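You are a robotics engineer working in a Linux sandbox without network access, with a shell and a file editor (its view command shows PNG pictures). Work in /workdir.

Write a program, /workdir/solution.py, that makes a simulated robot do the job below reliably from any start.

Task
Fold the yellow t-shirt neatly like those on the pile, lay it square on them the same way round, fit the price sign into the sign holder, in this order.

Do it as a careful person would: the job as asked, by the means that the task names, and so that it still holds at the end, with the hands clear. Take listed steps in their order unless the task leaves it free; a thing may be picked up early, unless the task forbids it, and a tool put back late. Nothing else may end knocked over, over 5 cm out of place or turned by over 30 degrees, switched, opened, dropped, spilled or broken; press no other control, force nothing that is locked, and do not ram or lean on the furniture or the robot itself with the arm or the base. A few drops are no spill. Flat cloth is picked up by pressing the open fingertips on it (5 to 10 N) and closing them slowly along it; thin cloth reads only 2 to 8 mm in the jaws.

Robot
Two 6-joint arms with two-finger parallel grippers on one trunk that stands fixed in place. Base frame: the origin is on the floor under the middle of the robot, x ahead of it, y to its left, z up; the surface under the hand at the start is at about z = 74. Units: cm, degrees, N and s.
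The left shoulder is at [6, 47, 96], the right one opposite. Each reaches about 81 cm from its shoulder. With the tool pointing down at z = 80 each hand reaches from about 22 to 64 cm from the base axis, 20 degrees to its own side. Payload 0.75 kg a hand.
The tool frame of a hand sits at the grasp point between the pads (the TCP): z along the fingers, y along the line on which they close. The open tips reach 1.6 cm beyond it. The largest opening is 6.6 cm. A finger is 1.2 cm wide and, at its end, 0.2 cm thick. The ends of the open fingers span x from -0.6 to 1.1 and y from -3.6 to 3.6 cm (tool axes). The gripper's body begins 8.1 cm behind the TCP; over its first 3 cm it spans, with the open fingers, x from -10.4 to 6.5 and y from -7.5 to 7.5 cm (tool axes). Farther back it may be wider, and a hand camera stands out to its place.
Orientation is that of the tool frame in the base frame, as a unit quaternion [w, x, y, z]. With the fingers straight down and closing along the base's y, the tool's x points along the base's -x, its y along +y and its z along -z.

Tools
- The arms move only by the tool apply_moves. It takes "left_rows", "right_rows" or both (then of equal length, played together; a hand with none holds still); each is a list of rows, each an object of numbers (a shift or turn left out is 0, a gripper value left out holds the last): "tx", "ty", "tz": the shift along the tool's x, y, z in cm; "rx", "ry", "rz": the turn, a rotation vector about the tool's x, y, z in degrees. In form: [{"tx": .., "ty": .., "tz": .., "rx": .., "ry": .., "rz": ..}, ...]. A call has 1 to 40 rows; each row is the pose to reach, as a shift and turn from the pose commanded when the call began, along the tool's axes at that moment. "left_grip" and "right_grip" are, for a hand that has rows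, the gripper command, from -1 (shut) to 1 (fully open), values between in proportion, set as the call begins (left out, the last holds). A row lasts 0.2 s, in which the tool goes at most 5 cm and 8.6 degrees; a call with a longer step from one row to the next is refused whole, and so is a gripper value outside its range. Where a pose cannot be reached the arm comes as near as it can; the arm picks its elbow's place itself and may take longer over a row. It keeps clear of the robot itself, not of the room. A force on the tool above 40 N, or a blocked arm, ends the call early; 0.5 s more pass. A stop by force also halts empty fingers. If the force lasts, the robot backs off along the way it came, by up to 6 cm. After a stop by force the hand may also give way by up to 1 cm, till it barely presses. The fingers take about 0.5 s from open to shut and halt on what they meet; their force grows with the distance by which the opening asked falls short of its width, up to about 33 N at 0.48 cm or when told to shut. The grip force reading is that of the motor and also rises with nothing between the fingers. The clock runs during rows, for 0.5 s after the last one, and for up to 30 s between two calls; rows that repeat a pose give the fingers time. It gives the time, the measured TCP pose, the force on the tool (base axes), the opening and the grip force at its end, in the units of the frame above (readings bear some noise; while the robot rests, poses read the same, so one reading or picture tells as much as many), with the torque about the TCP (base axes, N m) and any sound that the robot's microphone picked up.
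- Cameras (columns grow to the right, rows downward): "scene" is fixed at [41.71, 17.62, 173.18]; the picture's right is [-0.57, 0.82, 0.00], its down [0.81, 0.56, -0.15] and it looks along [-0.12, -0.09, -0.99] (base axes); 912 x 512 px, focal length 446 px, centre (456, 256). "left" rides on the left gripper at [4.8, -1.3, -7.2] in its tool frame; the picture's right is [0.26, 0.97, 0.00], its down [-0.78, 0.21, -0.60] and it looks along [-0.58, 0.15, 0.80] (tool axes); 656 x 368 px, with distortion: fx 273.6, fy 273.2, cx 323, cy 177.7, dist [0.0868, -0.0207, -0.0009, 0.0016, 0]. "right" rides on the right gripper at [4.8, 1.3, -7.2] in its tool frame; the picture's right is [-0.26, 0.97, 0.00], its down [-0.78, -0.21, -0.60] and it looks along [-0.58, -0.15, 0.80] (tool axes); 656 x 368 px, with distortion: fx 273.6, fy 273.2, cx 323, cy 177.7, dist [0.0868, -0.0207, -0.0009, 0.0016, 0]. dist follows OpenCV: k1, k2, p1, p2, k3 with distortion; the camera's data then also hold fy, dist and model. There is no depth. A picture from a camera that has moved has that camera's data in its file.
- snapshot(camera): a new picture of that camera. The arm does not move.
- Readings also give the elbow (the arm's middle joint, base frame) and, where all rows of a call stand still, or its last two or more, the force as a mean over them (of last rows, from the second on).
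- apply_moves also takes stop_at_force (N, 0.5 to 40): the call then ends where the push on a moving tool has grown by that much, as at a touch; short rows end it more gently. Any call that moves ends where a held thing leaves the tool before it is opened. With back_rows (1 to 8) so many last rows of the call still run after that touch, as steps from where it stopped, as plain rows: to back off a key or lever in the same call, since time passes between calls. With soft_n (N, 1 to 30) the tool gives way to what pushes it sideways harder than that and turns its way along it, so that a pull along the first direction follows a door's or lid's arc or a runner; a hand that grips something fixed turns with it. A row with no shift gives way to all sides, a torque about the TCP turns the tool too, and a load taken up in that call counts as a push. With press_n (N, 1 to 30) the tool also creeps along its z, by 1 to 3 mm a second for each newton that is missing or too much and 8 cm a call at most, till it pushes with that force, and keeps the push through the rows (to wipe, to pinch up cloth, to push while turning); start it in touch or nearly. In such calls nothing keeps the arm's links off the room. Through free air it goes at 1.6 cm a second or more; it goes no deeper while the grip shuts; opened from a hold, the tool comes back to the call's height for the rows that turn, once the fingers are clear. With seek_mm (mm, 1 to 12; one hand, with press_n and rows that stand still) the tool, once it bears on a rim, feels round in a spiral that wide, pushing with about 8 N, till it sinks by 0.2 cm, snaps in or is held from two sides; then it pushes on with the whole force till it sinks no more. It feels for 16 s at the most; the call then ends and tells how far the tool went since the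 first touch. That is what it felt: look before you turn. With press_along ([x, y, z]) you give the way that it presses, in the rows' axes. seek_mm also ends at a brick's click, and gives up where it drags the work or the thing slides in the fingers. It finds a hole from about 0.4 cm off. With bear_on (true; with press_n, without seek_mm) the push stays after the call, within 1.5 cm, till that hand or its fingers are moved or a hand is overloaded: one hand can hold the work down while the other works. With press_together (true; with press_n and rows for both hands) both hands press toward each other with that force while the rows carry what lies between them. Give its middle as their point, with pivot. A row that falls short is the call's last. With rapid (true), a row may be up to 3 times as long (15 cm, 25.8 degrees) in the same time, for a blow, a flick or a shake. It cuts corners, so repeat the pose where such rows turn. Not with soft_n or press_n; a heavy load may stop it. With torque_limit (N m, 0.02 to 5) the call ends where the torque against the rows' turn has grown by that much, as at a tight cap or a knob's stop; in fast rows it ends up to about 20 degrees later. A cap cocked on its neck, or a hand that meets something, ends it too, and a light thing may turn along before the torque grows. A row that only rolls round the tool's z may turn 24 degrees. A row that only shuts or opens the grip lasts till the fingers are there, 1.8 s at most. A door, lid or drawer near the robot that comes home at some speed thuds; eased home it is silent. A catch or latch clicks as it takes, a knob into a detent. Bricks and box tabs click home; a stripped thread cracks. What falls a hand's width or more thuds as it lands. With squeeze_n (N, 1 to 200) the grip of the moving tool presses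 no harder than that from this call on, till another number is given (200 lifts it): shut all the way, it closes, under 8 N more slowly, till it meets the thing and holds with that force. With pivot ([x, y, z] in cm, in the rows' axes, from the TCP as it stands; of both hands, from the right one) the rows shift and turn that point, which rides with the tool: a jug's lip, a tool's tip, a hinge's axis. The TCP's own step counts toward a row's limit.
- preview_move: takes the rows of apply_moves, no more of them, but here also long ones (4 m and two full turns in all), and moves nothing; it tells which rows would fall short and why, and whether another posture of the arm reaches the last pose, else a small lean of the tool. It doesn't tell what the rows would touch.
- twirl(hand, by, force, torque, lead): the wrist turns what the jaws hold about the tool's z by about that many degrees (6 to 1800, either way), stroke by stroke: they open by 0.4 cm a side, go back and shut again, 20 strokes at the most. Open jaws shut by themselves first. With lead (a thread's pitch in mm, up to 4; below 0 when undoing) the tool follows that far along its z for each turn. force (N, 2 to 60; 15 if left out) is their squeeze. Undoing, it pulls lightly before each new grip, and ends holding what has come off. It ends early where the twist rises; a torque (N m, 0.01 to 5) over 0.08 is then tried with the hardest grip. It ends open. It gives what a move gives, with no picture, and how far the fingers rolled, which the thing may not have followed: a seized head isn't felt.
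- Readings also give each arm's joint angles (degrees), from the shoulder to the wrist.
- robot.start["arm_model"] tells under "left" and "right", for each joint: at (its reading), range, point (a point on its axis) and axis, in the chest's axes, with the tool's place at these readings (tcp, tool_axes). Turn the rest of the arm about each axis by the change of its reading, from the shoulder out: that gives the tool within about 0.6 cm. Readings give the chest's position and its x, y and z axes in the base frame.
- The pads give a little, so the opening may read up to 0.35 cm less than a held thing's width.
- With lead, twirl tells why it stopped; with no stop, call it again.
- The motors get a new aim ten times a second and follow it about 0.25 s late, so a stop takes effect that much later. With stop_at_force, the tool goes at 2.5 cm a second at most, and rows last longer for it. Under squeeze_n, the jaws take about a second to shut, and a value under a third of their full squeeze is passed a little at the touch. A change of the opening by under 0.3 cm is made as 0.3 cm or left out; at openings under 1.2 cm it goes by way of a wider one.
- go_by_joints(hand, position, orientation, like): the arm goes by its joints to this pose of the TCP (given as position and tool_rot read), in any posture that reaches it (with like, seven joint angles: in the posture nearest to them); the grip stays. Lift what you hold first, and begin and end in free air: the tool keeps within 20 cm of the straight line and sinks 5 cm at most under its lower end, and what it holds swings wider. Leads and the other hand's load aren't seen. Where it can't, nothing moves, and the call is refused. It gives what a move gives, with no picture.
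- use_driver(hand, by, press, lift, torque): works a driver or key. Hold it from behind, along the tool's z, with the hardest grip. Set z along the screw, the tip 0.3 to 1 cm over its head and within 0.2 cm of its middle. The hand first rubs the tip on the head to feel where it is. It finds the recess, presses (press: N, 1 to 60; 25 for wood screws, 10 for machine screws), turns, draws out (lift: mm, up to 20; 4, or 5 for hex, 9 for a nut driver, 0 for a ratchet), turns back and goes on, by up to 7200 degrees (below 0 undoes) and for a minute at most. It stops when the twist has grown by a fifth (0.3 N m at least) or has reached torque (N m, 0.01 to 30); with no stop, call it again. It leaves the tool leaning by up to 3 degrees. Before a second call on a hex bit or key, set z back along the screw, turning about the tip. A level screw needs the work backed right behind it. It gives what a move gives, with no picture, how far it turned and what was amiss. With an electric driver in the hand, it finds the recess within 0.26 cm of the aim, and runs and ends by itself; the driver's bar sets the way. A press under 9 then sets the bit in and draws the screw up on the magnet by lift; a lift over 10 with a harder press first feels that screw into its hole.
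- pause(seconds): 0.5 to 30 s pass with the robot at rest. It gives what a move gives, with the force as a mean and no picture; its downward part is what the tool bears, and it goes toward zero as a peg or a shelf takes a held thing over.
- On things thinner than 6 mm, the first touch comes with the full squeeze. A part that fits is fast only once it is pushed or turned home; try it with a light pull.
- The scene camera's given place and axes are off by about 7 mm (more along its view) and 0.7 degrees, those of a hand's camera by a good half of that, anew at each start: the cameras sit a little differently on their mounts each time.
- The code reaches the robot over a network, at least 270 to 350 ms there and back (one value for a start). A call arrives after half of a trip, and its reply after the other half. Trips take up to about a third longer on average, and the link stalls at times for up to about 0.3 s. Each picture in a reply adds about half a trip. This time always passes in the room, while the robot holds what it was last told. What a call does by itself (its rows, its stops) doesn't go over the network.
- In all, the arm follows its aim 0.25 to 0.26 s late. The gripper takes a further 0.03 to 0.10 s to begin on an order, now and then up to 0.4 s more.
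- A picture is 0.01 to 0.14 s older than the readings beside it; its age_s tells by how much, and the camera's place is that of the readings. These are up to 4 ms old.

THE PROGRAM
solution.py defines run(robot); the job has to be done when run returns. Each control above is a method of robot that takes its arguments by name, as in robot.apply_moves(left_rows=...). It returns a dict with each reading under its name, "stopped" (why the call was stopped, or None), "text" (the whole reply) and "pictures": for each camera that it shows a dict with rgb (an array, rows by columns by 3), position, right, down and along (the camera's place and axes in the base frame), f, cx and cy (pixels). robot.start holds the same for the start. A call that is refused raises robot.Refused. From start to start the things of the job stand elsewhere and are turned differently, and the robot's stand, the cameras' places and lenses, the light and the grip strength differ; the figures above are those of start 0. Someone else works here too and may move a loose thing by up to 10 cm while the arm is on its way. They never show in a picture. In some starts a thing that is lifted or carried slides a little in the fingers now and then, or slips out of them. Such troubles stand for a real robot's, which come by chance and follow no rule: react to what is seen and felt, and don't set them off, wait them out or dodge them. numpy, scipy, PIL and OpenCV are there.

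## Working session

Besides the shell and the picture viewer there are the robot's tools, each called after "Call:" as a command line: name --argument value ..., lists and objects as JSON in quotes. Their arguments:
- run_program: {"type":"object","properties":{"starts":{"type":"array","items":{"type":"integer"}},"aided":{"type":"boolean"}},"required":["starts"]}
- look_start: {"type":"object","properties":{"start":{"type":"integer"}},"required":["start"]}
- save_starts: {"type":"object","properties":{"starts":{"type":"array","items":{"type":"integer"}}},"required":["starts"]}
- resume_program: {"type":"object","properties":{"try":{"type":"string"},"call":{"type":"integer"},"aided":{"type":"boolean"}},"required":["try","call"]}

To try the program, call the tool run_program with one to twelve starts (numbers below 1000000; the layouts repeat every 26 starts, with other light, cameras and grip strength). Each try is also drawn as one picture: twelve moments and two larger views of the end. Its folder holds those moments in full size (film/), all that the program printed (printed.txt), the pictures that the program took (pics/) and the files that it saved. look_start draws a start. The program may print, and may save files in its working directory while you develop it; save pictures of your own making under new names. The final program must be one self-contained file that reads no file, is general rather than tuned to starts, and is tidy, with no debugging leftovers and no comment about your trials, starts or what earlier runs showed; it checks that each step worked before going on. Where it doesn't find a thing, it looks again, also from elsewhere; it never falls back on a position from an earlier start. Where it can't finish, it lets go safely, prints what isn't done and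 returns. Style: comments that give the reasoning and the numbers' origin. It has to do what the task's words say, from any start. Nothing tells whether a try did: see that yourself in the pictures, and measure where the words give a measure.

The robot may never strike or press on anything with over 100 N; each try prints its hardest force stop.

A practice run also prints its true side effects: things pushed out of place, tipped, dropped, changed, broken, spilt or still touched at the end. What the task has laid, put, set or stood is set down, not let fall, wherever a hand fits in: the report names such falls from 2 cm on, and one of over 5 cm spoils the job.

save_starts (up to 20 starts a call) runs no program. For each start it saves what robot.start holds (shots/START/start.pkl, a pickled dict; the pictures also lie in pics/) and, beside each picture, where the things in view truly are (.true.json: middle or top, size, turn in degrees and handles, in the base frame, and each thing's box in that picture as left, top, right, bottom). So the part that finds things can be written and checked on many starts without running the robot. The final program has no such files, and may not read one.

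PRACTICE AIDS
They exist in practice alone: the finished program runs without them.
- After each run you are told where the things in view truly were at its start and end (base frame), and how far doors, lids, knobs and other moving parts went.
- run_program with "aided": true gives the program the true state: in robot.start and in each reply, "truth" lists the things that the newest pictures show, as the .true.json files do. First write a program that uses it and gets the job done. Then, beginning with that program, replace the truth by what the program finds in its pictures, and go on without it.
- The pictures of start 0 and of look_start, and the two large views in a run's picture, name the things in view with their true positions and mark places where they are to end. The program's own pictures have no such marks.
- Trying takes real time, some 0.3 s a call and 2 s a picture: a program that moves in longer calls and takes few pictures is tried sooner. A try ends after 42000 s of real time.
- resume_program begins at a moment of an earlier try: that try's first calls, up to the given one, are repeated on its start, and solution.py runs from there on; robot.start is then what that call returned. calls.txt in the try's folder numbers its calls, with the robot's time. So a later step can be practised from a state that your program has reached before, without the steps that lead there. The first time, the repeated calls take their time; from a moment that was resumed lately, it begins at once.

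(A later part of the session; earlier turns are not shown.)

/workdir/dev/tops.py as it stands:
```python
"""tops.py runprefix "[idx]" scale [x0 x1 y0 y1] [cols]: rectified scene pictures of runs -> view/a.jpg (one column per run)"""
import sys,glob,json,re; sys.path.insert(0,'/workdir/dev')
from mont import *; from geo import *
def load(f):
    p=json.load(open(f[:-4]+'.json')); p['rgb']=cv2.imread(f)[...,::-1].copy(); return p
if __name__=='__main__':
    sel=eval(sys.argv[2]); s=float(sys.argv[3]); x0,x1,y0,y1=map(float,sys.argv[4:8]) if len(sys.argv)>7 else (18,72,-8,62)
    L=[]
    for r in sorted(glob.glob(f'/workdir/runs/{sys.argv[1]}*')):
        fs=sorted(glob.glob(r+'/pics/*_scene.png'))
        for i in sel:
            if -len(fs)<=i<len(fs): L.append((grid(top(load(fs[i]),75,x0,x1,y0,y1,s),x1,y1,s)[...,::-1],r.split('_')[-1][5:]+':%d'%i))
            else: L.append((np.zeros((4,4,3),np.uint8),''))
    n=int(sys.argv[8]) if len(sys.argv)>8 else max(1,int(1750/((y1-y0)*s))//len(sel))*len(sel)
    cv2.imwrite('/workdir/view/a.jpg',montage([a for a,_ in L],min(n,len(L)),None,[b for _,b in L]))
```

```bash
cd /workdir; ls; ls dev runs; cat dev/lib2.py
```

```text
dev
pics
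runs
shots
solution.py
start0
view
dev:
chain.py
e1.py
e10.py
e2.py
e3.py
e4.py
e5.py
e6.py
e7.py
e8.py
e9.py
geo.py
lay.py
lib0.py
lib1.py
lib2.py
mock.py
mont.py
rows.py
show.py
tops.py

runs:
002_start1
004_start19
005_start19
005_start2
005_start8
006_start11
006_start15
006_start19
006_start2
006_start22
006_start8
007_start11
007_start19
007_start2
007_start22
007_start8
008_start19
008_start2
008_start22
008_start8
009_start19
010_start19
011_start1
011_start11
011_start16
011_start19
011_start2
011_start22
011_start6
011_start8
012_start1
012_start11
012_start16
012_start19
012_start2
012_start22
012_start6
012_start8
013_start0
013_start10
013_start11
013_start19
013_start2
013_start22
013_start5
013_start6
014_start0
014_start11
014_start19
014_start2
014_start22
014_start5
014_start6
014_start8
015_start15
import numpy as np, cv2, time, pickle
from scipy.spatial.transform import Rotation as Rot
TABLE=74.0
SH={'left':np.array([6,47,96.]),'right':np.array([6,-47,96.])}
UP=np.array([0,0,1.]); A=lambda *a:np.array(a,float)
def unit(v):
    v=np.asarray(v,float); return v/np.linalg.norm(v)
def hdir(deg): return np.array([np.cos(np.radians(deg)),np.sin(np.radians(deg)),0])
def ang(v): return np.degrees(np.arctan2(v[1],v[0]))
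def v3(p,z): return np.array([p[0],p[1],z],float)
def wrap(a): return (a+180)%360-180
def qrot(q): return Rot.from_quat([q[1],q[2],q[3],q[0]])
def frame(z,y):
    z=unit(z); y=np.asarray(y,float); y=unit(y-z*(y@z)); return Rot.from_matrix(np.stack([np.cross(y,z),y,z],1))
def aim(heading,tilt=0,roll=0):
    t=np.radians(tilt)
    return frame(hdir(heading)*np.sin(t)-UP*np.cos(t),hdir(heading+90))*Rot.from_euler('z',roll,degrees=True)
def bearing(h,p): return ang(np.asarray(p,float)[:2]-SH[h][:2])
def posture(h,p,R):
    """(reach margin cm, wrist bend deg, forearm roll deg)"""
    z=R.apply([0,0,1.]); d=np.asarray(p,float)-20*z-SH[h]; r=np.hypot(d[0],d[1]); D=np.linalg.norm(d)
    m=60.59-D
    if np.degrees(np.arctan2(d[2],r))<8.75: m=30-np.hypot(r-30.23,d[2]-4.65)
    Dc=min(D,60.58); el=np.arctan2(d[2],r)+np.arccos(np.clip((30.59**2+Dc**2-900)/(61.18*Dc),-1,1))
    e=np.array([d[0]/r,d[1]/r,0]); f=unit(d-30.59*(e*np.cos(el)+UP*np.sin(el))); s=np.cross(UP,e); dn=np.cross(s,f)
    return m,np.degrees(np.arccos(np.clip(f@z,-1,1))),np.degrees(np.arctan2(z@s,z@dn))
def leaned(h,p,R,margin=1.2,lo=0):
    """R, tipped outward by the least angle that reaches p"""
    ax=hdir(bearing(h,p)-90); best=None
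    for t in np.arange(lo,125,1.5):
        Q=Rot.from_rotvec(ax*np.radians(t))*R; m,q5,_=posture(h,p,Q)
        if q5>114: continue
        if m>=margin: return Q
        if best is None or m>best[0]: best=(m,Q)
    return best[1]
def held(h,p,heading=None,lo=0):
    """pose at p, tool's back toward heading (None: radial), least lean"""
    return np.array(p,float),leaned(h,p,aim(bearing(h,p) if heading is None else heading),lo=lo)
def level(h,p,closing,margin=1.2,z=TABLE):
    """both tips at one height, jaws closing about along the given heading; -> R, heading"""
    p=v3(p,z+1.4); best=None
    for d in (0,10,-10,20,-20,30,-30,45,-45,60,-60,75,-75,90):
        hd=closing+d-90
        if abs(wrap(hd-bearing(h,p)))>90: hd+=180
        for t in np.arange(0,50,2.5):
            m,q5,_=posture(h,p,aim(hd,t))
            if m>=margin and q5>12: return aim(hd,t),hd
            if best is None or m>best[0]: best=(m,aim(hd,t),hd)
    return best[1:]
def slerp(R0,R1,f): return R0*Rot.from_rotvec((R0.inv()*R1).as_rotvec()*f)
def grip(w): return float(np.clip(w/3.3-1,-1,1))
class Bot:
    def __init__(s,robot):
        s.r=robot; s.last=robot.start; s.truth=robot.start.get('truth'); s.f=open('log.txt','w')
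        s.cmd={h:s.pose(h) for h in SH}; s.n=0; s.t0=time.time(); s.pics=dict(robot.start.get('pictures',{}))
    def log(s,*a): print(*a,file=s.f,flush=True)
    def pose(s,h): return np.array(s.last[h+'_position'],float),qrot(s.last[h+'_tool_rot'])
    def took(s,res,tag='',hands=SH):
        s.last=L=res; s.n+=1
        if res.get('truth'): s.truth=res['truth']
        extra=[l for l in res['text'].split('\n') if l and not l.startswith(('clock','left_','right_','chest')) and 'joints allow' not in l]
        s.log(f"[{s.n} {tag} t={L['clock']} w={time.time()-s.t0:.0f}]",
          ' | '.join(f"{h[0]} {np.round(L[h+'_position'],1)} e{np.round(s.pose(h)[0]-s.cmd[h][0],1)} Fz{L[h+'_ft_force'][2]} o{L[h+'_opening']} g{L[h+'_grip_force']} q{np.round(L[h+'_joint angles'][4:]).astype(int)}" for h in hands),extra or '')
        return res
    def path(s,paths,grips={},tag='',**kw):
        n=max(len(p) for p in paths.values())
        paths={h:list(p)+[p[-1]]*(n-len(p)) for h,p in paths.items()}
        for h,p in paths.items():
            m=min(posture(h,*q)[0] for q in p)
            if m<0: s.log('   REACH',tag,h,round(m,1))
        for i in range(0,n,40):
            a={}
            for h,p in paths.items():
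                p0,R0=s.cmd[h]; rows=[]
                for q,R in p[i:i+40]:
                    t=R0.inv().apply(np.asarray(q,float)-p0); r=(R0.inv()*R).as_rotvec(degrees=True)
                    rows.append(dict(zip(('tx','ty','tz','rx','ry','rz'),map(float,np.round([*t,*r],3)))))
                a[h+'_rows']=rows
                if h in grips: a[h+'_grip']=float(grips[h])
            res=s.r.apply_moves(**a,**kw)
            for h,p in paths.items(): s.cmd[h]=(np.array(p[i:i+40][-1][0],float),p[i:i+40][-1][1])
            s.took(res,tag,paths); cut=res['stopped'] or 'out of reach' in res['text']
            for h in paths:
                if cut or 'press_n' in kw: s.cmd[h]=s.pose(h)
            if cut: return False
        return True
    def rows(s,ways,step=4.8,turn=8.3,hold=0):
        def split(P,lean):
            out={h:[] for h in P}; cur=dict(s.cmd)
            for k in range(len(next(iter(P.values())))):
                n=max(1,int(np.ceil(max(max(np.linalg.norm(P[h][k][0]-cur[h][0])/step,np.degrees((cur[h][1].inv()*P[h][k][1]).magnitude())/turn) for h in P)-1e-6)))
                for h in P:
                    (p0,R0),(p,R)=cur[h],P[h][k]; cur[h]=P[h][k]
                    for j in range(1,n+1):
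                        q=p0+(p-p0)*j/n; Q=slerp(R0,R,j/n)
                        out[h].append((q,leaned(h,q,Q,0.6) if lean and j<n and posture(h,q,Q)[0]<0.6 else Q))
            return out
        return {h:o+[o[-1]]*hold for h,o in split(split(ways,True),False).items()}
    def move(s,ways,grips={},step=4.8,turn=8.3,hold=0,**kw):
        for _ in range(2):
            if s.path(s.rows(ways,step,turn,hold),grips,**kw): return True
            ways={h:w[-1:] for h,w in ways.items()}
        return False
    def go(s,h,*way,w=None,**kw): return s.move({h:list(way)},{} if w is None else {h:grip(w)},**kw)
    def jaws(s,ws,**kw): return s.path({h:[s.cmd[h]] for h in ws},{h:grip(w) for h,w in ws.items()},**{'tag':'jaws',**kw})
    def snap(s,c='scene'):
        res=s.r.snapshot(camera=c); s.n+=1
        if res.get('truth'): s.truth=res['truth']
        s.pics.update(res['pictures']); return res['pictures'][c]
    def thing(s,name): return [t for t in s.truth if t['name']==name]
    def shirt(s):
        t=s.thing('yellow t-shirt')
        if t: s.log('   SHIRT',t[0]['own_corners'],'neck',t[0]['neck'],'open',t[0]['lies_open'],'top',t[0]['top_z'])
        return t[0] if t else None
    def pinch(s,spots,width=4.0,z=TABLE,above=7,deep=0.9,over=2.5):
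        """spots: hand -> (xy, closing heading)"""
        W={}; hd={}
        for h,(xy,closing) in spots.items():
            R,hd[h]=level(h,xy,closing,z=z); t=R.apply([0,0,1.]); p=v3(xy,z)-1.6*t+UP*0.5*np.hypot(*t[:2])
            W[h]=[(p+UP*above,leaned(h,p+UP*above,R)),(p+UP*over,leaned(h,p+UP*over,R,.6)),(p-UP*deep,R)]
        s.move({h:w[:2] for h,w in W.items()},{h:grip(width) for h in W},tag='over')
        e={h:s.pose(h)[0]-s.cmd[h][0] for h in W}
        s.move({h:[(w[2][0]-e[h],w[2][1])] for h,w in W.items()},tag='down')
        for _ in range(2):
            soft=[h for h in W if (s.pose(h)[0]-s.cmd[h][0]-e[h])[2]<0.65]
            if soft: s.move({h:[(s.cmd[h][0]-UP*.6,s.cmd[h][1])] for h in soft},tag='deeper')
        s.jaws({h:0 for h in W},tag='shut')
        return hd
    def holding(s,hands=SH):
        if min(s.last[h+'_opening'] for h in hands)<.05: raise Exception('not holding')
    def carry(s,pts,hd,lo={},**kw):
        """pts: hand -> list of positions"""
        return s.move({h:[held(h,p,hd[h],lo.get(h,0)) for p in P] for h,P in pts.items()},**kw)
    def park(s,hands=SH,up=9):
        home={'left':(A(22,62,105),aim(30,10)),'right':(A(26,-22,105),aim(50,15))}
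        s.move({h:[(s.cmd[h][0]+UP*up,leaned(h,s.cmd[h][0]+UP*up,s.cmd[h][1])),home[h]] for h in hands},tag='park')
        s.snap(); return s.shirt()
def run(robot):
    b=Bot(robot)
    try: main(b)
    except Exception as e:
        import traceback; b.log(traceback.format_exc()); print('EXC',repr(e)[:200])
def gfold(b,src,dst,closing=None,width=4.0,apex=1.0,endz=2.0,tilt=30,z=TABLE,h='left'):
    src=np.asarray(src,float)[:2]; dst=np.asarray(dst,float)[:2]; d=np.linalg.norm(dst-src); e=v3((dst-src)/d,0)
    b.pinch({h:(src,ang(e) if closing is None else closing)},width,z=z); R=b.cmd[h][1]
    W=[]; n=2*max(2,int(d/4.4)); ax=np.cross(UP,e)
    for k in range(1,n+1):
        f=k/n; zz=apex*d/2*(1-abs(2*f-1)); zz=max(zz,endz) if f>.5 else zz
        Q=Rot.from_rotvec(ax*np.radians(tilt*np.clip(2*f-1,0,1)))*R
        tip=v3(src+(dst-src)*f,TABLE+zz); Q=leaned(h,tip,Q); W.append((tip-0.8*Q.apply([0,0,1.]),Q))
    b.go(h,*W,tag='fold')
    b.jaws({h:2.2})
    p=b.cmd[h][0]+e*1.5+UP*4; b.go(h,(p,leaned(h,p,b.cmd[h][1])))
```

View /workdir/runs/015_start15/pics/000_scene.png

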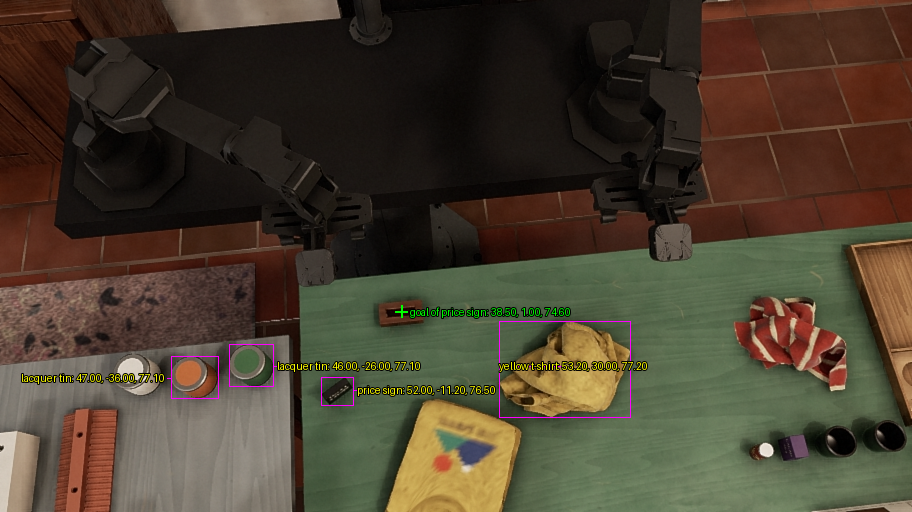

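```bash
cd /workdir; cat dev/e10.py; cat dev/lay.py; cat /tmp/r.py
```

```text
def spread(b,hx,hy):
    t=b.shirt(); o=np.array(t['own_corners']); c=np.array(t['centre'])
    T=A(hx+2,min(hy+21,13.)); a=ang(o[2]-c)
    p=v3(c,77); _,R=held('left',p)
    b.move({'right':[(A(26,-22,105),aim(50,15))],'left':[(p+UP*14,leaned('left',p+UP*14,R))]})
    b.go('left',(p,R),tag='in'); b.jaws({'left':1.4})
    q=v3(T-11.4*hdir(-100)[:2],77.5); RT=Rot.from_euler('z',-100-a,degrees=True)*aim(bearing('left',p),0)
    b.go('left',(q,RT),tag='slide'); b.jaws({'left':4.3})
    t=b.park(['left'],14); o=np.array(t['own_corners']); c=np.array(t['centre'])
    pr=o[2][:2]-unit((o[2]-c)[:2])*0.8; d=unit((o[3]-c)[:2]); pl=o[3][:2]+d*0.2
    b.move({'right':[held('right',v3(pr,92))],'left':[held('left',v3(pl,92))]})
    b.pinch({'right':(pr,bearing('right',pr)+90),'left':(pl,ang(d)+90)}); b.holding()
    hd={'left':None,'right':None}; yc=min(hy+34,28.5-(hx-33.5)*.4); S=22.5
    b.move({'right':[held('right',A(42,8,z),lo=15) for z in (84,92,99)],'left':[held('left',A(44,22,110),lo=20),held('left',A(43,19,125),lo=50),held('left',A(42,16,139),lo=84)]},hold=2,tag='hang'); b.holding()
    b.path({h:[(b.cmd[h][0]+A(dx,0,0),leaned(h,b.cmd[h][0]+A(dx,0,0),b.cmd[h][1])) for dx in (4,6,2,-3,-6,-2,3,6,2,0,0,0)] for h in SH},tag='shake',rapid=True)
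    x0=hx-6
    b.move({'right':[held('right',A(44,2,108),lo=15),held('right',A(x0+2,yc-S,116),lo=15)],'left':[held('left',A(44,36,132),lo=66),held('left',A(x0+2,yc+S,115),lo=20)]},hold=3,tag='level'); b.holding()
    P=[(x0,109),(x0,107.5),(x0+6,104),(x0+13,96.5),(x0+9,92.5),(x0+24,85),(x0+16,77.5)]
    b.carry({'right':[A(x,yc-S,max(z+.5,80)) for x,z in P],'left':[A(x,yc+S,z) for x,z in P]},hd,lo={'right':15},step=3,tag='layfwd')
    b.jaws({h:4 for h in SH})
    return b.park()
def strip(b,t,hx,hy):
    o=np.array(t['own_corners']); o[:,2]=0; l=unit(o[0]-o[1]); u=A(l[1],-l[0],0); n=v3(t['neck'],0)
    if np.linalg.norm(o[0]-o[1])<27 and 1: raise Exception('hem short')
    ls=unit(o[3]-o[2]); us=A(ls[1],-ls[0],0)
    pr=(o[0]+o[1])/2-l*8.5+u*1.5; pl=n-ls*9.0-us*1.5
    b.move({'right':[held('right',v3(pr,90))],'left':[held('left',v3(pl,90))]})
    hd=b.pinch({'right':(pr,ang(l)),'left':(pl,ang(ls))},3.5); b.holding()
    U=38; u=hdir(U); l=hdir(U+90); h0=hd['left']-ang(us); hd={'right':None,'left':h0+U}; d=38.5
    H3=A(hx-7.5,min(27.5-(hx-33.5)*.3,hy+33),0); H2=H3-18.5*l+u*1.5
    def at(s,z,d=d): return H2+l*s+UP*z,H2+l*s+UP*z+u*d
    def go(P,**kw): b.carry({'right':[p[0] for p in P],'left':[p[1] for p in P]},hd,lo={'right':15},**kw)
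    go([(v3(pr,88),v3(pr+unit(pl-pr)*28,88)),at(4,112,36),at(4,112)],hold=2,tag='lift'); b.holding()
    go([at(3,108.5),at(8,105),at(19.5,93.5),at(2,78.5),at(0,77.5)],step=2.5,tag='lay')
    U2=18; Q2=A(hx+3,min(14.5-(hx-38.5)*.6,hy+21),0); E=Q2-hdir(U2)*18; W={'left':[],'right':[]}
    for f in (.25,.5,.75,1):
        a=U+(U2-U)*f; q=H2+(E-H2)*f+UP*77.5
        W['right'].append(held('right',q,lo=15)); W['left'].append(held('left',q+hdir(a)*(d-.3)-UP*.5,h0+a))
    b.move(W,step=2.5,tag='tow'); b.jaws({h:3 for h in SH})
    return b.park()
def axis(t):
    n=v3(t['neck'],0); o=np.array(t['own_corners']); u=unit(n-v3((o[0]+o[1])/2,0)); return n,u,A(-u[1],u[0],0)
def cross(b,t,hx,var):
    n,u,l=axis(t); Q=n-u*21; S=7.2
    b.move({'right':[held('right',v3(Q-l*S,90))],'left':[held('left',v3(Q+l*S,90))]})
    hd=b.pinch({'right':(Q-l*S,ang(u)),'left':(Q+l*S,ang(u))},3.5,over=3.5); b.holding(); hd['right']=None
    H=(14.5,17.5)[var]; f=12.
    while f>4 and np.linalg.norm((Q+u*f-l*S-SH['right'])[:2])>78: f-=.5
    e=(hx-8+1.5-Q[0])/u[0]; b.log('cross',H,f,e)
    def go(P,**kw): b.carry({'right':[Q+u*s-l*S+UP*(75+z) for s,z in P],'left':[Q+u*s+l*S+UP*(75+z) for s,z in P]},hd,lo={'right':15},**kw)
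    go([(1,6),(f,H+1),(f-2,H)],step=2.5,tag='up'); b.snap(); b.shirt()
    go([(e+5,H-2),(e,6),(e,3.5)],step=2.5,tag='layover')
    b.jaws({h:3 for h in SH}); return b.park(),Q+u*(e-1),u
def place(b,t,F,u,pile):
    n=v3(t['neck'],0); l=A(-u[1],u[0],0); M=F+u*12.5+l*((n-F)@l)*.55; S=7.2
    b.move({'right':[held('right',v3(M-l*S,90))],'left':[held('left',v3(M+l*S,90))]})
    hd=b.pinch({'right':(M-l*S,ang(u)),'left':(M+l*S,ang(u))},5,over=5); b.holding()
    a=pile['yaw']+90; pu=hdir(a); pl=hdir(a+90); N=v3(pile['centre'],0)-pu*11.45; hd={'right':None,'left':hd['left']+a-ang(u)}
    def go(P,**kw): b.carry({'right':[c-k*S+UP*z for c,k,z in P],'left':[c+k*S+UP*z for c,k,z in P]},hd,lo={'right':15},**kw)
    go([(M,l,94)],step=3,tag='up'); b.snap(); b.shirt(); b.snap('left'); b.snap('right')
    go([(N+pu*13,pl,94)],step=3,hold=2,tag='over')
    go([(N+pu*13,pl,90),(N+pu*4,pl,82)],step=2.5,tag='farhalf'); b.snap(); b.shirt()
    go([(N+pu*12.5,pl,82),(N+pu*12.5,pl,81)],step=2,tag='push'); b.shirt()
    b.jaws({h:4 for h in SH}); b.park()
def main(b):
    hx,hy=b.thing('sign holder')[0]['top'][:2]; var=int(b.thing('yellow t-shirt')[0]['centre'][0]*10)%2
    pile=max(b.thing('folded yellow t-shirt'),key=lambda t:t['centre'][2]); b.log('var',var)
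    t=spread(b,hx,hy); t=strip(b,t,hx,hy); t,F,u=cross(b,t,hx,var); place(b,t,F,u,pile)
import json,numpy as np
def things(n):
    T={}
    for c in ('scene','left','right'):
        for t in json.load(open(f'/workdir/shots/{n}/pics/000_{c}.true.json'))['things']: T[(t['name'],str(t.get('centre')),str(t.get('top')))]=t
    return list(T.values())
if __name__=='__main__':
  for n in range(26):
    T=things(n); g=lambda s:[t for t in T if t['name']==s]
    if not g('folded yellow t-shirt'): print(n,'no pile in view',g('sign holder')[:1]); continue
    p=max(g('folded yellow t-shirt'),key=lambda t:t['centre'][2]); h=g('sign holder'); s=g('price sign'); y=g('yellow t-shirt')[0]
    a=np.radians(p['yaw']+90); u=np.array([np.cos(a),np.sin(a)]); l=np.array([-u[1],u[0]]); c=np.array(p['centre'][:2])
    d=lambda q,sh:np.linalg.norm(q-[6,sh])
    C=lambda i,j:c+u*11.45*i+l*9.45*j
    o=np.array(y['own_corners']); 
    print(n,'H',h[0]['top'][:2] if h else None,'S',s[0]['centre'][:2] if s else None,'P',c,round(p['yaw']+90),'heap',y['centre'][:2],round(np.degrees(np.arctan2(*(o[2]-o[3])[1::-1]))),
      'L:nl%.0f fl%.0f c%.0f R:nr%.0f fr%.0f c%.0f'%(d(C(-1,1),47),d(C(1,1),47),d(c,47),d(C(-1,-1),-47),d(C(1,-1),-47),d(c,-47)),'leftedge %.0f'%max(C(1,1)[1],C(-1,1)[1]))
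  print(things(0))
import sys; sys.path.insert(0,'dev')
from lay import *
def Rmax(z): return 30.23+np.sqrt(50.5**2-(z-100.65)**2)
S={'L':np.array([6,47]),'R':np.array([6,-47])}
for n in range(26):
    T=things(n); g=lambda s:[t for t in T if t['name']==s]
    if not g('folded yellow t-shirt'): continue
    p=max(g('folded yellow t-shirt'),key=lambda t:t['centre'][2])
    a=np.radians(p['yaw']+90); u=np.array([np.cos(a),np.sin(a)]); l=np.array([-u[1],u[0]]); N=np.array(p['centre'][:2])-u*11.45
    out=[]
    for far,near in('LR','RL'):
        for side in (1,-1):
            d=lambda h,s,t,z:np.linalg.norm(N+u*s+l*t-S[h])-Rmax(z)
            out.append('far%s/%s: %5.1f %5.1f'%(far,'lr'[side<0],max(d(far,17.5,8*side,83),d(near,1.5,8*side,83)),max(d(far,17.5,-6*side,97),d(near,1.5,-6*side,97))))
    print('%2d'%n,np.round(N),'%3d'%round(p['yaw']+90),' | '.join(out))
```

```bash
cd /workdir; which gcc cc g++ clang tcc; python3 -c "import numba" 2>&1 | tail -1; python3 dev/lay.py | cut -c1-200; python3 /tmp/r.py; cp /tmp/r.py dev/reach.py; cat dev/geo.py; cat dev/rows.py; cat dev/e9.py
```

```text
ModuleNotFoundError: No module named 'numba'
0 H [33.5, 1.0] S [32.0, -7.2] P [50.3  3.6] 4 heap [47.8, 38.2] -53 L:nl47 fl64 c62 R:nr52 fr70 c67 leftedge 14
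1 H [38.5, -4.0] S [40.5, -13.0] P [57.2 -1.8] 14 heap [54.6, 22.5] -84 L:nl57 fl70 c71 R:nr54 fr75 c68 leftedge 10
2 H [33.5, -19.0] S [37.7, -30.6] P [ 55.6 -19.7] 2 heap [53.9, 14.6] -52 L:nl69 fl83 c83 R:nr42 fr64 c57 leftedge -10
3 H [38.5, -14.0] S [35.1, -24.3] P [ 55.4 -16.3] 18 heap [61.9, 24.0] -74 L:nl68 fl77 c80 R:nr45 fr68 c58 leftedge -4
4 H [38.5, 6.0] S [39.5, -7.9] P [66.2 11.5] 4 heap [59.2, 42.2] -54 L:nl55 fl75 c70 R:nr69 fr88 c84 leftedge 22
5 H [38.5, 1.0] S [45.0, -11.0] P [58.   4.3] 1 heap [53.8, 39.2] -36 L:nl52 fl71 c67 R:nr58 fr76 c73 leftedge 14
6 H [38.5, -4.0] S [36.8, -11.0] P [57.5  2.2] 0 heap [59.9, 24.5] -67 L:nl53 fl72 c68 R:nr56 fr74 c71 leftedge 12
7 H [38.5, -14.0] S [34.3, -19.8] P [ 59.7 -13. ] -18 heap [61.1, 19.9] -53 L:nl66 fl87 c81 R:nr49 fr65 c64 leftedge -0
8 H [33.5, -14.0] S [31.2, -22.5] P [ 50.3 -16.3] 16 heap [55.2, 25.8] -54 L:nl65 fl73 c77 R:nr40 fr63 c54 leftedge -4
9 H [38.5, -4.0] S [34.7, -17.1] P [59.9 -8. ] 8 heap [61.3, 32.9] -59 L:nl63 fl78 c77 R:nr52 fr74 c67 leftedge 3
10 H [38.5, -4.0] S [38.0, -10.9] P [55.5 -2.1] 22 heap [62.5, 32.0] -52 L:nl57 fl67 c70 R:nr53 fr75 c67 leftedge 11
11 H [38.5, -4.0] S [38.1, -16.8] P [57.9 -4. ] 2 heap [52.9, 33.4] -48 L:nl58 fl75 c73 R:nr53 fr72 c67 leftedge 6
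12 no pile in view [{'name': 'sign holder', 'top': [33.5, -9.0, 74.6], 'size': [5.3, 1.5], 'yaw': -90.0}]
13 H [38.5, -4.0] S [45.5, -14.4] P [59.1  3.4] -26 heap [61.2, 29.7] -72 L:nl56 fl79 c69 R:nr61 fr70 c73 leftedge 17
14 H [38.5, -4.0] S [39.0, -18.4] P [59.  -2.6] -9 heap [52.5, 30.1] -82 L:nl58 fl78 c73 R:nr55 fr71 c69 leftedge 9
15 no pile in view [{'name': 'sign holder', 'top': [38.5, 1.0, 74.6], 'size': [5.3, 1.5], 'yaw': -90.0}]
16 H [33.5, 1.0] S [32.4, -7.5] P [56.  -2.8] -1 heap [57.1, 33.7] -43 L:nl56 fl74 c71 R:nr52 fr70 c67 leftedge 7
17 H [43.5, -4.0] S [47.5, -8.2] P [65.8 -3.8] -5 heap [64.7, 35.2] -36 L:nl64 fl84 c78 R:nr59 fr78 c74 leftedge 7
18 H [43.5, 1.0] S [50.3, -12.3] P [65.9  6.9] -19 heap [56.0, 39.6] -58 L:nl59 fl82 c72 R:nr67 fr79 c81 leftedge 20
19 H [38.5, -14.0] S [34.6, -15.6] P [ 57.4 -16. ] 7 heap [60.5, 17.1] -63 L:nl67 fl81 c81 R:nr46 fr68 c60 leftedge -5
20 H [33.5, -9.0] S [40.7, -16.9] P [64.8 -2.3] 17 heap [58.6, 23.7] -76 L:nl63 fl76 c77 R:nr60 fr82 c74 leftedge 10
21 H [38.5, -4.0] S [38.9, -13.5] P [57.  -1.8] -12 heap [55.0, 35.1] -57 L:nl56 fl77 c71 R:nr54 fr69 c68 leftedge 10
22 H [38.5, -4.0] S [34.7, -16.5] P [60.7 -5.4] -7 heap [62.4, 34.2] -81 L:nl61 fl81 c76 R:nr54 fr72 c69 leftedge 5
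23 no pile in view [{'name': 'sign holder', 'top': [43.5, -9.0, 74.6], 'size': [5.3, 1.5], 'yaw': -90.0}]
24 H [33.5, 1.0] S [44.4, -10.8] P [55.8  6. ] 2 heap [50.4, 37.1] -69 L:nl50 fl68 c65 R:nr58 fr76 c73 leftedge 16
25 no pile in view [{'name': 'sign holder', 'top': [43.5, -4.0, 74.6], 'size': [5.3, 1.5], 'yaw': -90.0}]
[{'name': 'yellow t-shirt', 'centre': [47.8, 38.2, 77.2], 'corners': [[54.5, 27.4, 74.6], [53.1, 44.3, 79.8], [39.2, 46.8, 74.4], [39.1, 34.4, 75.3]], 'top_z': 84.4, 'own_corners': [[39.8, 35.8, 74.2]
 0 [39.  3.]   4 farL/l: -10.5 -10.1 | farL/r:  -5.5 -15.2 | farR/l:  -0.4 -12.7 | farR/r: -10.9  -4.8
 1 [46. -5.]  14 farL/l:  -9.7  -1.5 | farL/r:   3.2 -11.2 | farR/l:  -0.1  -9.2 | farR/r:  -4.3  -4.1
 2 [ 44. -20.]   2 farL/l:   3.0  10.9 | farL/r:  15.6   1.5 | farR/l:  -6.6   2.6 | farR/r:   7.5  -7.9
 3 [ 45. -20.]  18 farL/l:  -2.2   7.5 | farL/r:  12.4  -3.5 | farR/l:  -7.9   2.7 | farR/r:   7.7  -9.0
 4 [55. 11.]   4 farL/l:   4.9  -2.3 | farL/r:   1.9   0.4 | farR/l:  16.2   4.5 | farR/r:   6.5  11.8
 5 [47.  4.]   1 farL/l:  -5.1  -4.8 | farL/r:  -0.4  -9.7 | farR/l:   5.4  -6.8 | farR/r:  -4.9   1.0
 6 [46.  2.]   0 farL/l:  -6.8  -3.8 | farL/r:   0.6 -11.2 | farR/l:   3.6  -8.6 | farR/r:  -6.8  -0.9
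 7 [49. -9.] -18 farL/l:   4.8   8.2 | farL/r:  12.3   2.5 | farR/l:  -4.0  -5.0 | farR/r:  -0.7  -8.6
 8 [ 39. -19.]  16 farL/l:  -5.4   4.4 | farL/r:   9.3  -6.6 | farR/l: -10.7  -0.1 | farR/r:   4.9 -11.8
 9 [ 49. -10.]   8 farL/l:  -2.8   4.8 | farL/r:   9.5  -4.4 | farR/l:  -1.8  -3.8 | farR/r:   1.0  -5.9
10 [45. -6.]  22 farL/l: -12.2  -2.9 | farL/r:   2.0 -13.5 | farR/l:  -2.1  -8.4 | farR/r:  -3.4  -5.9
11 [46. -4.]   2 farL/l:  -5.7   0.7 | farL/r:   5.2  -7.5 | farR/l:  -0.4  -9.4 | farR/r:  -4.7  -4.7
13 [49.  8.] -26 farL/l:   0.6  -4.5 | farL/r:  -0.8  -4.4 | farR/l:   5.3 -10.5 | farR/r:  -9.2   0.4
14 [48. -1.]  -9 farL/l:  -3.7   0.4 | farL/r:   4.6  -5.9 | farR/l:   1.6 -11.5 | farR/r:  -7.6  -3.0
16 [45. -3.]  -1 farL/l:  -7.4  -1.5 | farL/r:   2.9  -9.3 | farR/l:  -0.9 -12.1 | farR/r:  -7.4  -5.3
17 [54. -3.]  -5 farL/l:   1.9   6.3 | farL/r:  10.5  -0.2 | farR/l:   6.1  -5.7 | farR/r:  -1.6   1.7
18 [55. 11.] -19 farL/l:   6.2  -1.0 | farL/r:   2.7   1.2 | farR/l:  13.0  -1.9 | farR/r:  -0.5   8.2
19 [ 46. -17.]   7 farL/l:   0.8   9.0 | farL/r:  13.8  -0.7 | farR/l:  -8.2   1.3 | farR/r:   6.2  -9.5
20 [54. -6.]  17 farL/l:  -3.6   4.5 | farL/r:   9.2  -5.1 | farR/l:   4.9  -2.8 | farR/r:   1.5   1.1
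21 [46.  1.] -12 farL/l:  -5.3  -1.7 | farL/r:   2.5  -7.6 | farR/l:   0.6 -13.2 | farR/r: -10.1  -4.0
22 [49. -4.]  -7 farL/l:  -1.1   3.6 | farL/r:   7.9  -3.1 | farR/l:   1.1  -8.4 | farR/r:  -3.9  -3.4
24 [44.  6.]   2 farL/l:  -5.1  -7.6 | farL/r:  -3.2  -9.8 | farR/l:   5.1  -7.3 | farR/r:  -5.5   0.6
import numpy as np, cv2
def project(p,P):
    P=np.asarray(P,float); d=P-np.asarray(p['position'])
    z=d@np.asarray(p['along']); x=d@np.asarray(p['right'])/z; y=d@np.asarray(p['down'])/z
    if 'dist' in p:
        k1,k2,p1,p2,k3=p['dist']; r2=np.minimum(x*x+y*y,3.0); g=1+k1*r2+k2*r2*r2+k3*r2**3
        x,y=x*g+2*p1*x*y+p2*(r2+2*x*x), y*g+p1*(r2+2*y*y)+2*p2*x*y
    u=p['f']*x+p['cx']; v=p.get('fy',p['f'])*y+p['cy']
    return np.stack([np.where(z>0,u,-1e4),np.where(z>0,v,-1e4)],-1)
def top(p,z=74,x0=15,x1=105,y0=-40,y1=85,s=6):
    X,Y=np.meshgrid(x1-np.arange(int((x1-x0)*s))/s,y1-np.arange(int((y1-y0)*s))/s,indexing='ij')
    uv=project(p,np.stack([X,Y,np.full_like(X,z)],-1)).astype(np.float32)
    return cv2.remap(p['rgb'],uv[...,0],uv[...,1],cv2.INTER_CUBIC)
def grid(im,x1=105,y1=85,s=6,step=10):
    im=im.copy(); H,W=im.shape[:2]
    for x in range(-100,200,step):
        r=int((x1-x)*s)
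        if 0<=r<H: cv2.line(im,(0,r),(12,r),(255,255,255),1); cv2.putText(im,str(x),(14,r+4),0,0.4,(255,255,255),1)
        for y in range(-100,200,step):
            c=int((y1-y)*s)
            if 0<=r<H and 0<=c<W: cv2.circle(im,(c,r),1,(255,255,255),-1)
    for y in range(-100,200,step):
        c=int((y1-y)*s)
        if 0<=c<W: cv2.putText(im,str(y),(c-8,H-5),0,0.4,(255,255,255),1)
    return im
"""rows.py run "starts" "[idx]" scale x0 x1 y0 y1 -> view/a.jpg, one row per start"""
import sys,glob; sys.path.insert(0,'/workdir/dev')
from tops import *
run=sys.argv[1]; sel=eval(sys.argv[3]); s=float(sys.argv[4]); x0,x1,y0,y1=map(float,sys.argv[5:9]); L=[]
for n in sys.argv[2].split():
    fs=sorted(glob.glob(f'/workdir/runs/{run}_start{n}/pics/*_scene.png'))
    for i in sel:
        L.append((grid(top(load(fs[i]),76,x0,x1,y0,y1,s),x1,y1,s)[...,::-1],n+':%d'%i) if -len(fs)<=i<len(fs) else (np.zeros((4,4,3),np.uint8),''))
cv2.imwrite('/workdir/view/a.jpg',montage([a for a,_ in L],int(sys.argv[9]) if len(sys.argv)>9 else len(sel),None,[b for _,b in L]))
def spread(b,hx,hy):
    t=b.shirt(); o=np.array(t['own_corners']); c=np.array(t['centre'])
    T=A(hx+2,min(hy+21,13.)); a=ang(o[2]-c)
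    p=v3(c,77); _,R=held('left',p)
    b.move({'right':[(A(26,-22,105),aim(50,15))],'left':[(p+UP*14,leaned('left',p+UP*14,R))]})
    b.go('left',(p,R),tag='in'); b.jaws({'left':1.4})
    q=v3(T-11.4*hdir(-100)[:2],77.5); RT=Rot.from_euler('z',-100-a,degrees=True)*aim(bearing('left',p),0)
    b.go('left',(q,RT),tag='slide'); b.jaws({'left':4.3})
    t=b.park(['left'],14); o=np.array(t['own_corners']); c=np.array(t['centre'])
    pr=o[2][:2]-unit((o[2]-c)[:2])*0.8; d=unit((o[3]-c)[:2]); pl=o[3][:2]+d*0.2
    b.move({'right':[held('right',v3(pr,92))],'left':[held('left',v3(pl,92))]})
    b.pinch({'right':(pr,bearing('right',pr)+90),'left':(pl,ang(d)+90)})
    hd={'left':None,'right':None}; S=22.5
    b.move({'right':[held('right',A(42,8,z),lo=15) for z in (84,90,96)],'left':[held('left',A(44,22,110),lo=20),held('left',A(43,19,125),lo=50),held('left',A(42,16,139),lo=84)]},hold=4,tag='hang')
    U=-68; u=hdir(U); l=hdir(U+90); xe=hx-8
    PA=A(xe+11,min(hy+15,16.5-(hx-33.5)*.42),0); H=PA-21*u+9*l
    def at(s,z): return H+u*s-l*S+UP*max(z,82 if xe>27 else 84),H+u*s+l*S+UP*z
    b.move({'right':[held('right',A(36,6,108),lo=15),held('right',at(2,116)[0],lo=15)],'left':[held('left',A(55,30,132),lo=66),held('left',at(2,115)[1],lo=20)]},hold=3,tag='level')
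    b.snap(); b.shirt()
    P=[at(s,z) for s,z in [(0,109),(0,107.5),(6,104),(22,88),(22,85),(14,77.5)]]
    b.carry({'right':[p[0] for p in P],'left':[p[1] for p in P]},hd,lo={'right':15},step=3,tag='layfwd')
    held_=min(b.last[h+'_opening'] for h in SH)>.05
    b.jaws({h:4 for h in SH})
    t=b.park()
    if not held_: raise Exception('lost')
    return t
def strip(b,t,hx,hy,var):
    o=np.array(t['own_corners']); o[:,2]=0; l=unit(o[0]-o[1]); u=A(l[1],-l[0],0); n=v3(t['neck'],0)
    if np.linalg.norm(o[0]-o[1])<27: raise Exception('hem short')
    ls=unit(o[3]-o[2]); us=A(ls[1],-ls[0],0); wh=(8.5,7.5)[var]
    pl=(o[0]+o[1])/2-l*wh+u*1.5; pr=n-ls*9.0-us*2.0
    b.move({'right':[held('right',v3(pr,90))],'left':[held('left',v3(pl,90))]})
    hd=b.pinch({'right':(pr,ang(ls)),'left':(pl,ang(l))},3.5)
    if min(b.last[h+'_opening'] for h in SH)<.05: raise Exception('missed')
    U=-97; hd={'right':None,'left':hd['left']+U-ang(u)}; u=hdir(U); l=hdir(U+90); d=38.5
    PA=A(hx-6.5,min(hy+19,19-(hx-33.5)*.5),0)
    def at(s,z,k=1.): return PA+l*s+UP*z,PA+l*s*k+UP*(z if k==1 else z-s*(1-k))-u*d
    def go(P,**kw): b.carry({'right':[p[0] for p in P],'left':[p[1] for p in P]},hd,lo={'right':15},**kw)
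    go([(v3(pr,88),v3(pr+unit(pl-pr)*30,88)),at(4,113)],hold=3,tag='lift')
    k=(2*wh+1)/19
    go([at(3,108.5),at(8,105),at(19,93,k)],step=2.5,tag='lay1'); b.snap(); b.shirt()
    go([at(2,78.5),at(0,77)],step=2.5,tag='lay2')
    b.jaws({'left':3}); return b.park(['left']),PA
def place(b,t,PA,pile,var):
    n=v3(t['neck'],0); o=np.array(t['own_corners']); m=v3((o[0]+o[1])/2,0); u=unit(n-m); l=A(-u[1],u[0],0)
    B=n+l*7.3-u*2.2; b.go('left',held('left',v3(B,90)))
    hd=b.pinch({'left':(B,ang(u))},3.5); h0=hd['left']; hd['right']=None
    PA=v3(b.pose('right')[0],0); S=np.linalg.norm(B-PA)/2; M=(B+PA)/2; a0=ang(B-PA)-90; b.log('span',2*S,a0)
    a=pile['yaw']+90; pu=hdir(a); pl=hdir(a+90); N=v3(pile['centre'],0)-pu*11.45-pl*0.8
    def go(P,**kw):
        b.move({'right':[held('right',c-hdir(k+90)*S+UP*z,lo=15) for c,k,z in P],'left':[held('left',c+hdir(k+90)*S+UP*z,h0+k-a0) for c,k,z in P]},**kw)
    def far(z):
        f=19.
        while min(posture(h,*held(h,N+pu*f+pl*S*s+UP*z))[0] for h,s in (('left',1),('right',-1)))<0.7: f-=.5
        return f
    go([(M-u*2,a0,88),(M-u*3,a0,105),(M-u*3,a0+20,122)],step=3.5,tag='up')
    go([(A(42,min(15,N[1]+20),0),a-20,124)],step=3.5,hold=2,tag='turn'); b.snap(); b.shirt()
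    f=far(119); b.log('far',f,far(81))
    go([(N+pu*(f-3),a,123),(N+pu*f,a,120)],step=2.5,hold=5,tag='over'); b.snap(); b.shirt()
    go([(N+pu*f,a,117.5),(N+pu*(f-4),a,114.5),(N+pu*(f-19),a,99)],step=2.5,tag='hem'); b.snap(); b.shirt()
    g=min(far(81),f-1)
    go([(N+pu*(g-3),a,84.5),(N+pu*g,a,81.5)],step=2.5,tag='lay')
    b.jaws({h:2.5 for h in SH}); b.park()
def main(b):
    hx,hy=b.thing('sign holder')[0]['top'][:2]; var=int(b.thing('yellow t-shirt')[0]['centre'][0]*10)%2
    pile=max(b.thing('folded yellow t-shirt'),key=lambda t:t['centre'][2]); b.log('var',var)
    t=spread(b,hx,hy); t,PA=strip(b,t,hx,hy,var); place(b,t,PA,pile,var)which: no gcc in (/usr/local/sbin:/usr/local/bin:/usr/sbin:/usr/bin:/sbin:/bin)
which: no cc in (/usr/local/sbin:/usr/local/bin:/usr/sbin:/usr/bin:/sbin:/bin)
which: no g++ in (/usr/local/sbin:/usr/local/bin:/usr/sbin:/usr/bin:/sbin:/bin)
which: no clang in (/usr/local/sbin:/usr/local/bin:/usr/sbin:/usr/bin:/sbin:/bin)
which: no tcc in (/usr/local/sbin:/usr/local/bin:/usr/sbin:/usr/bin:/sbin:/bin)
```

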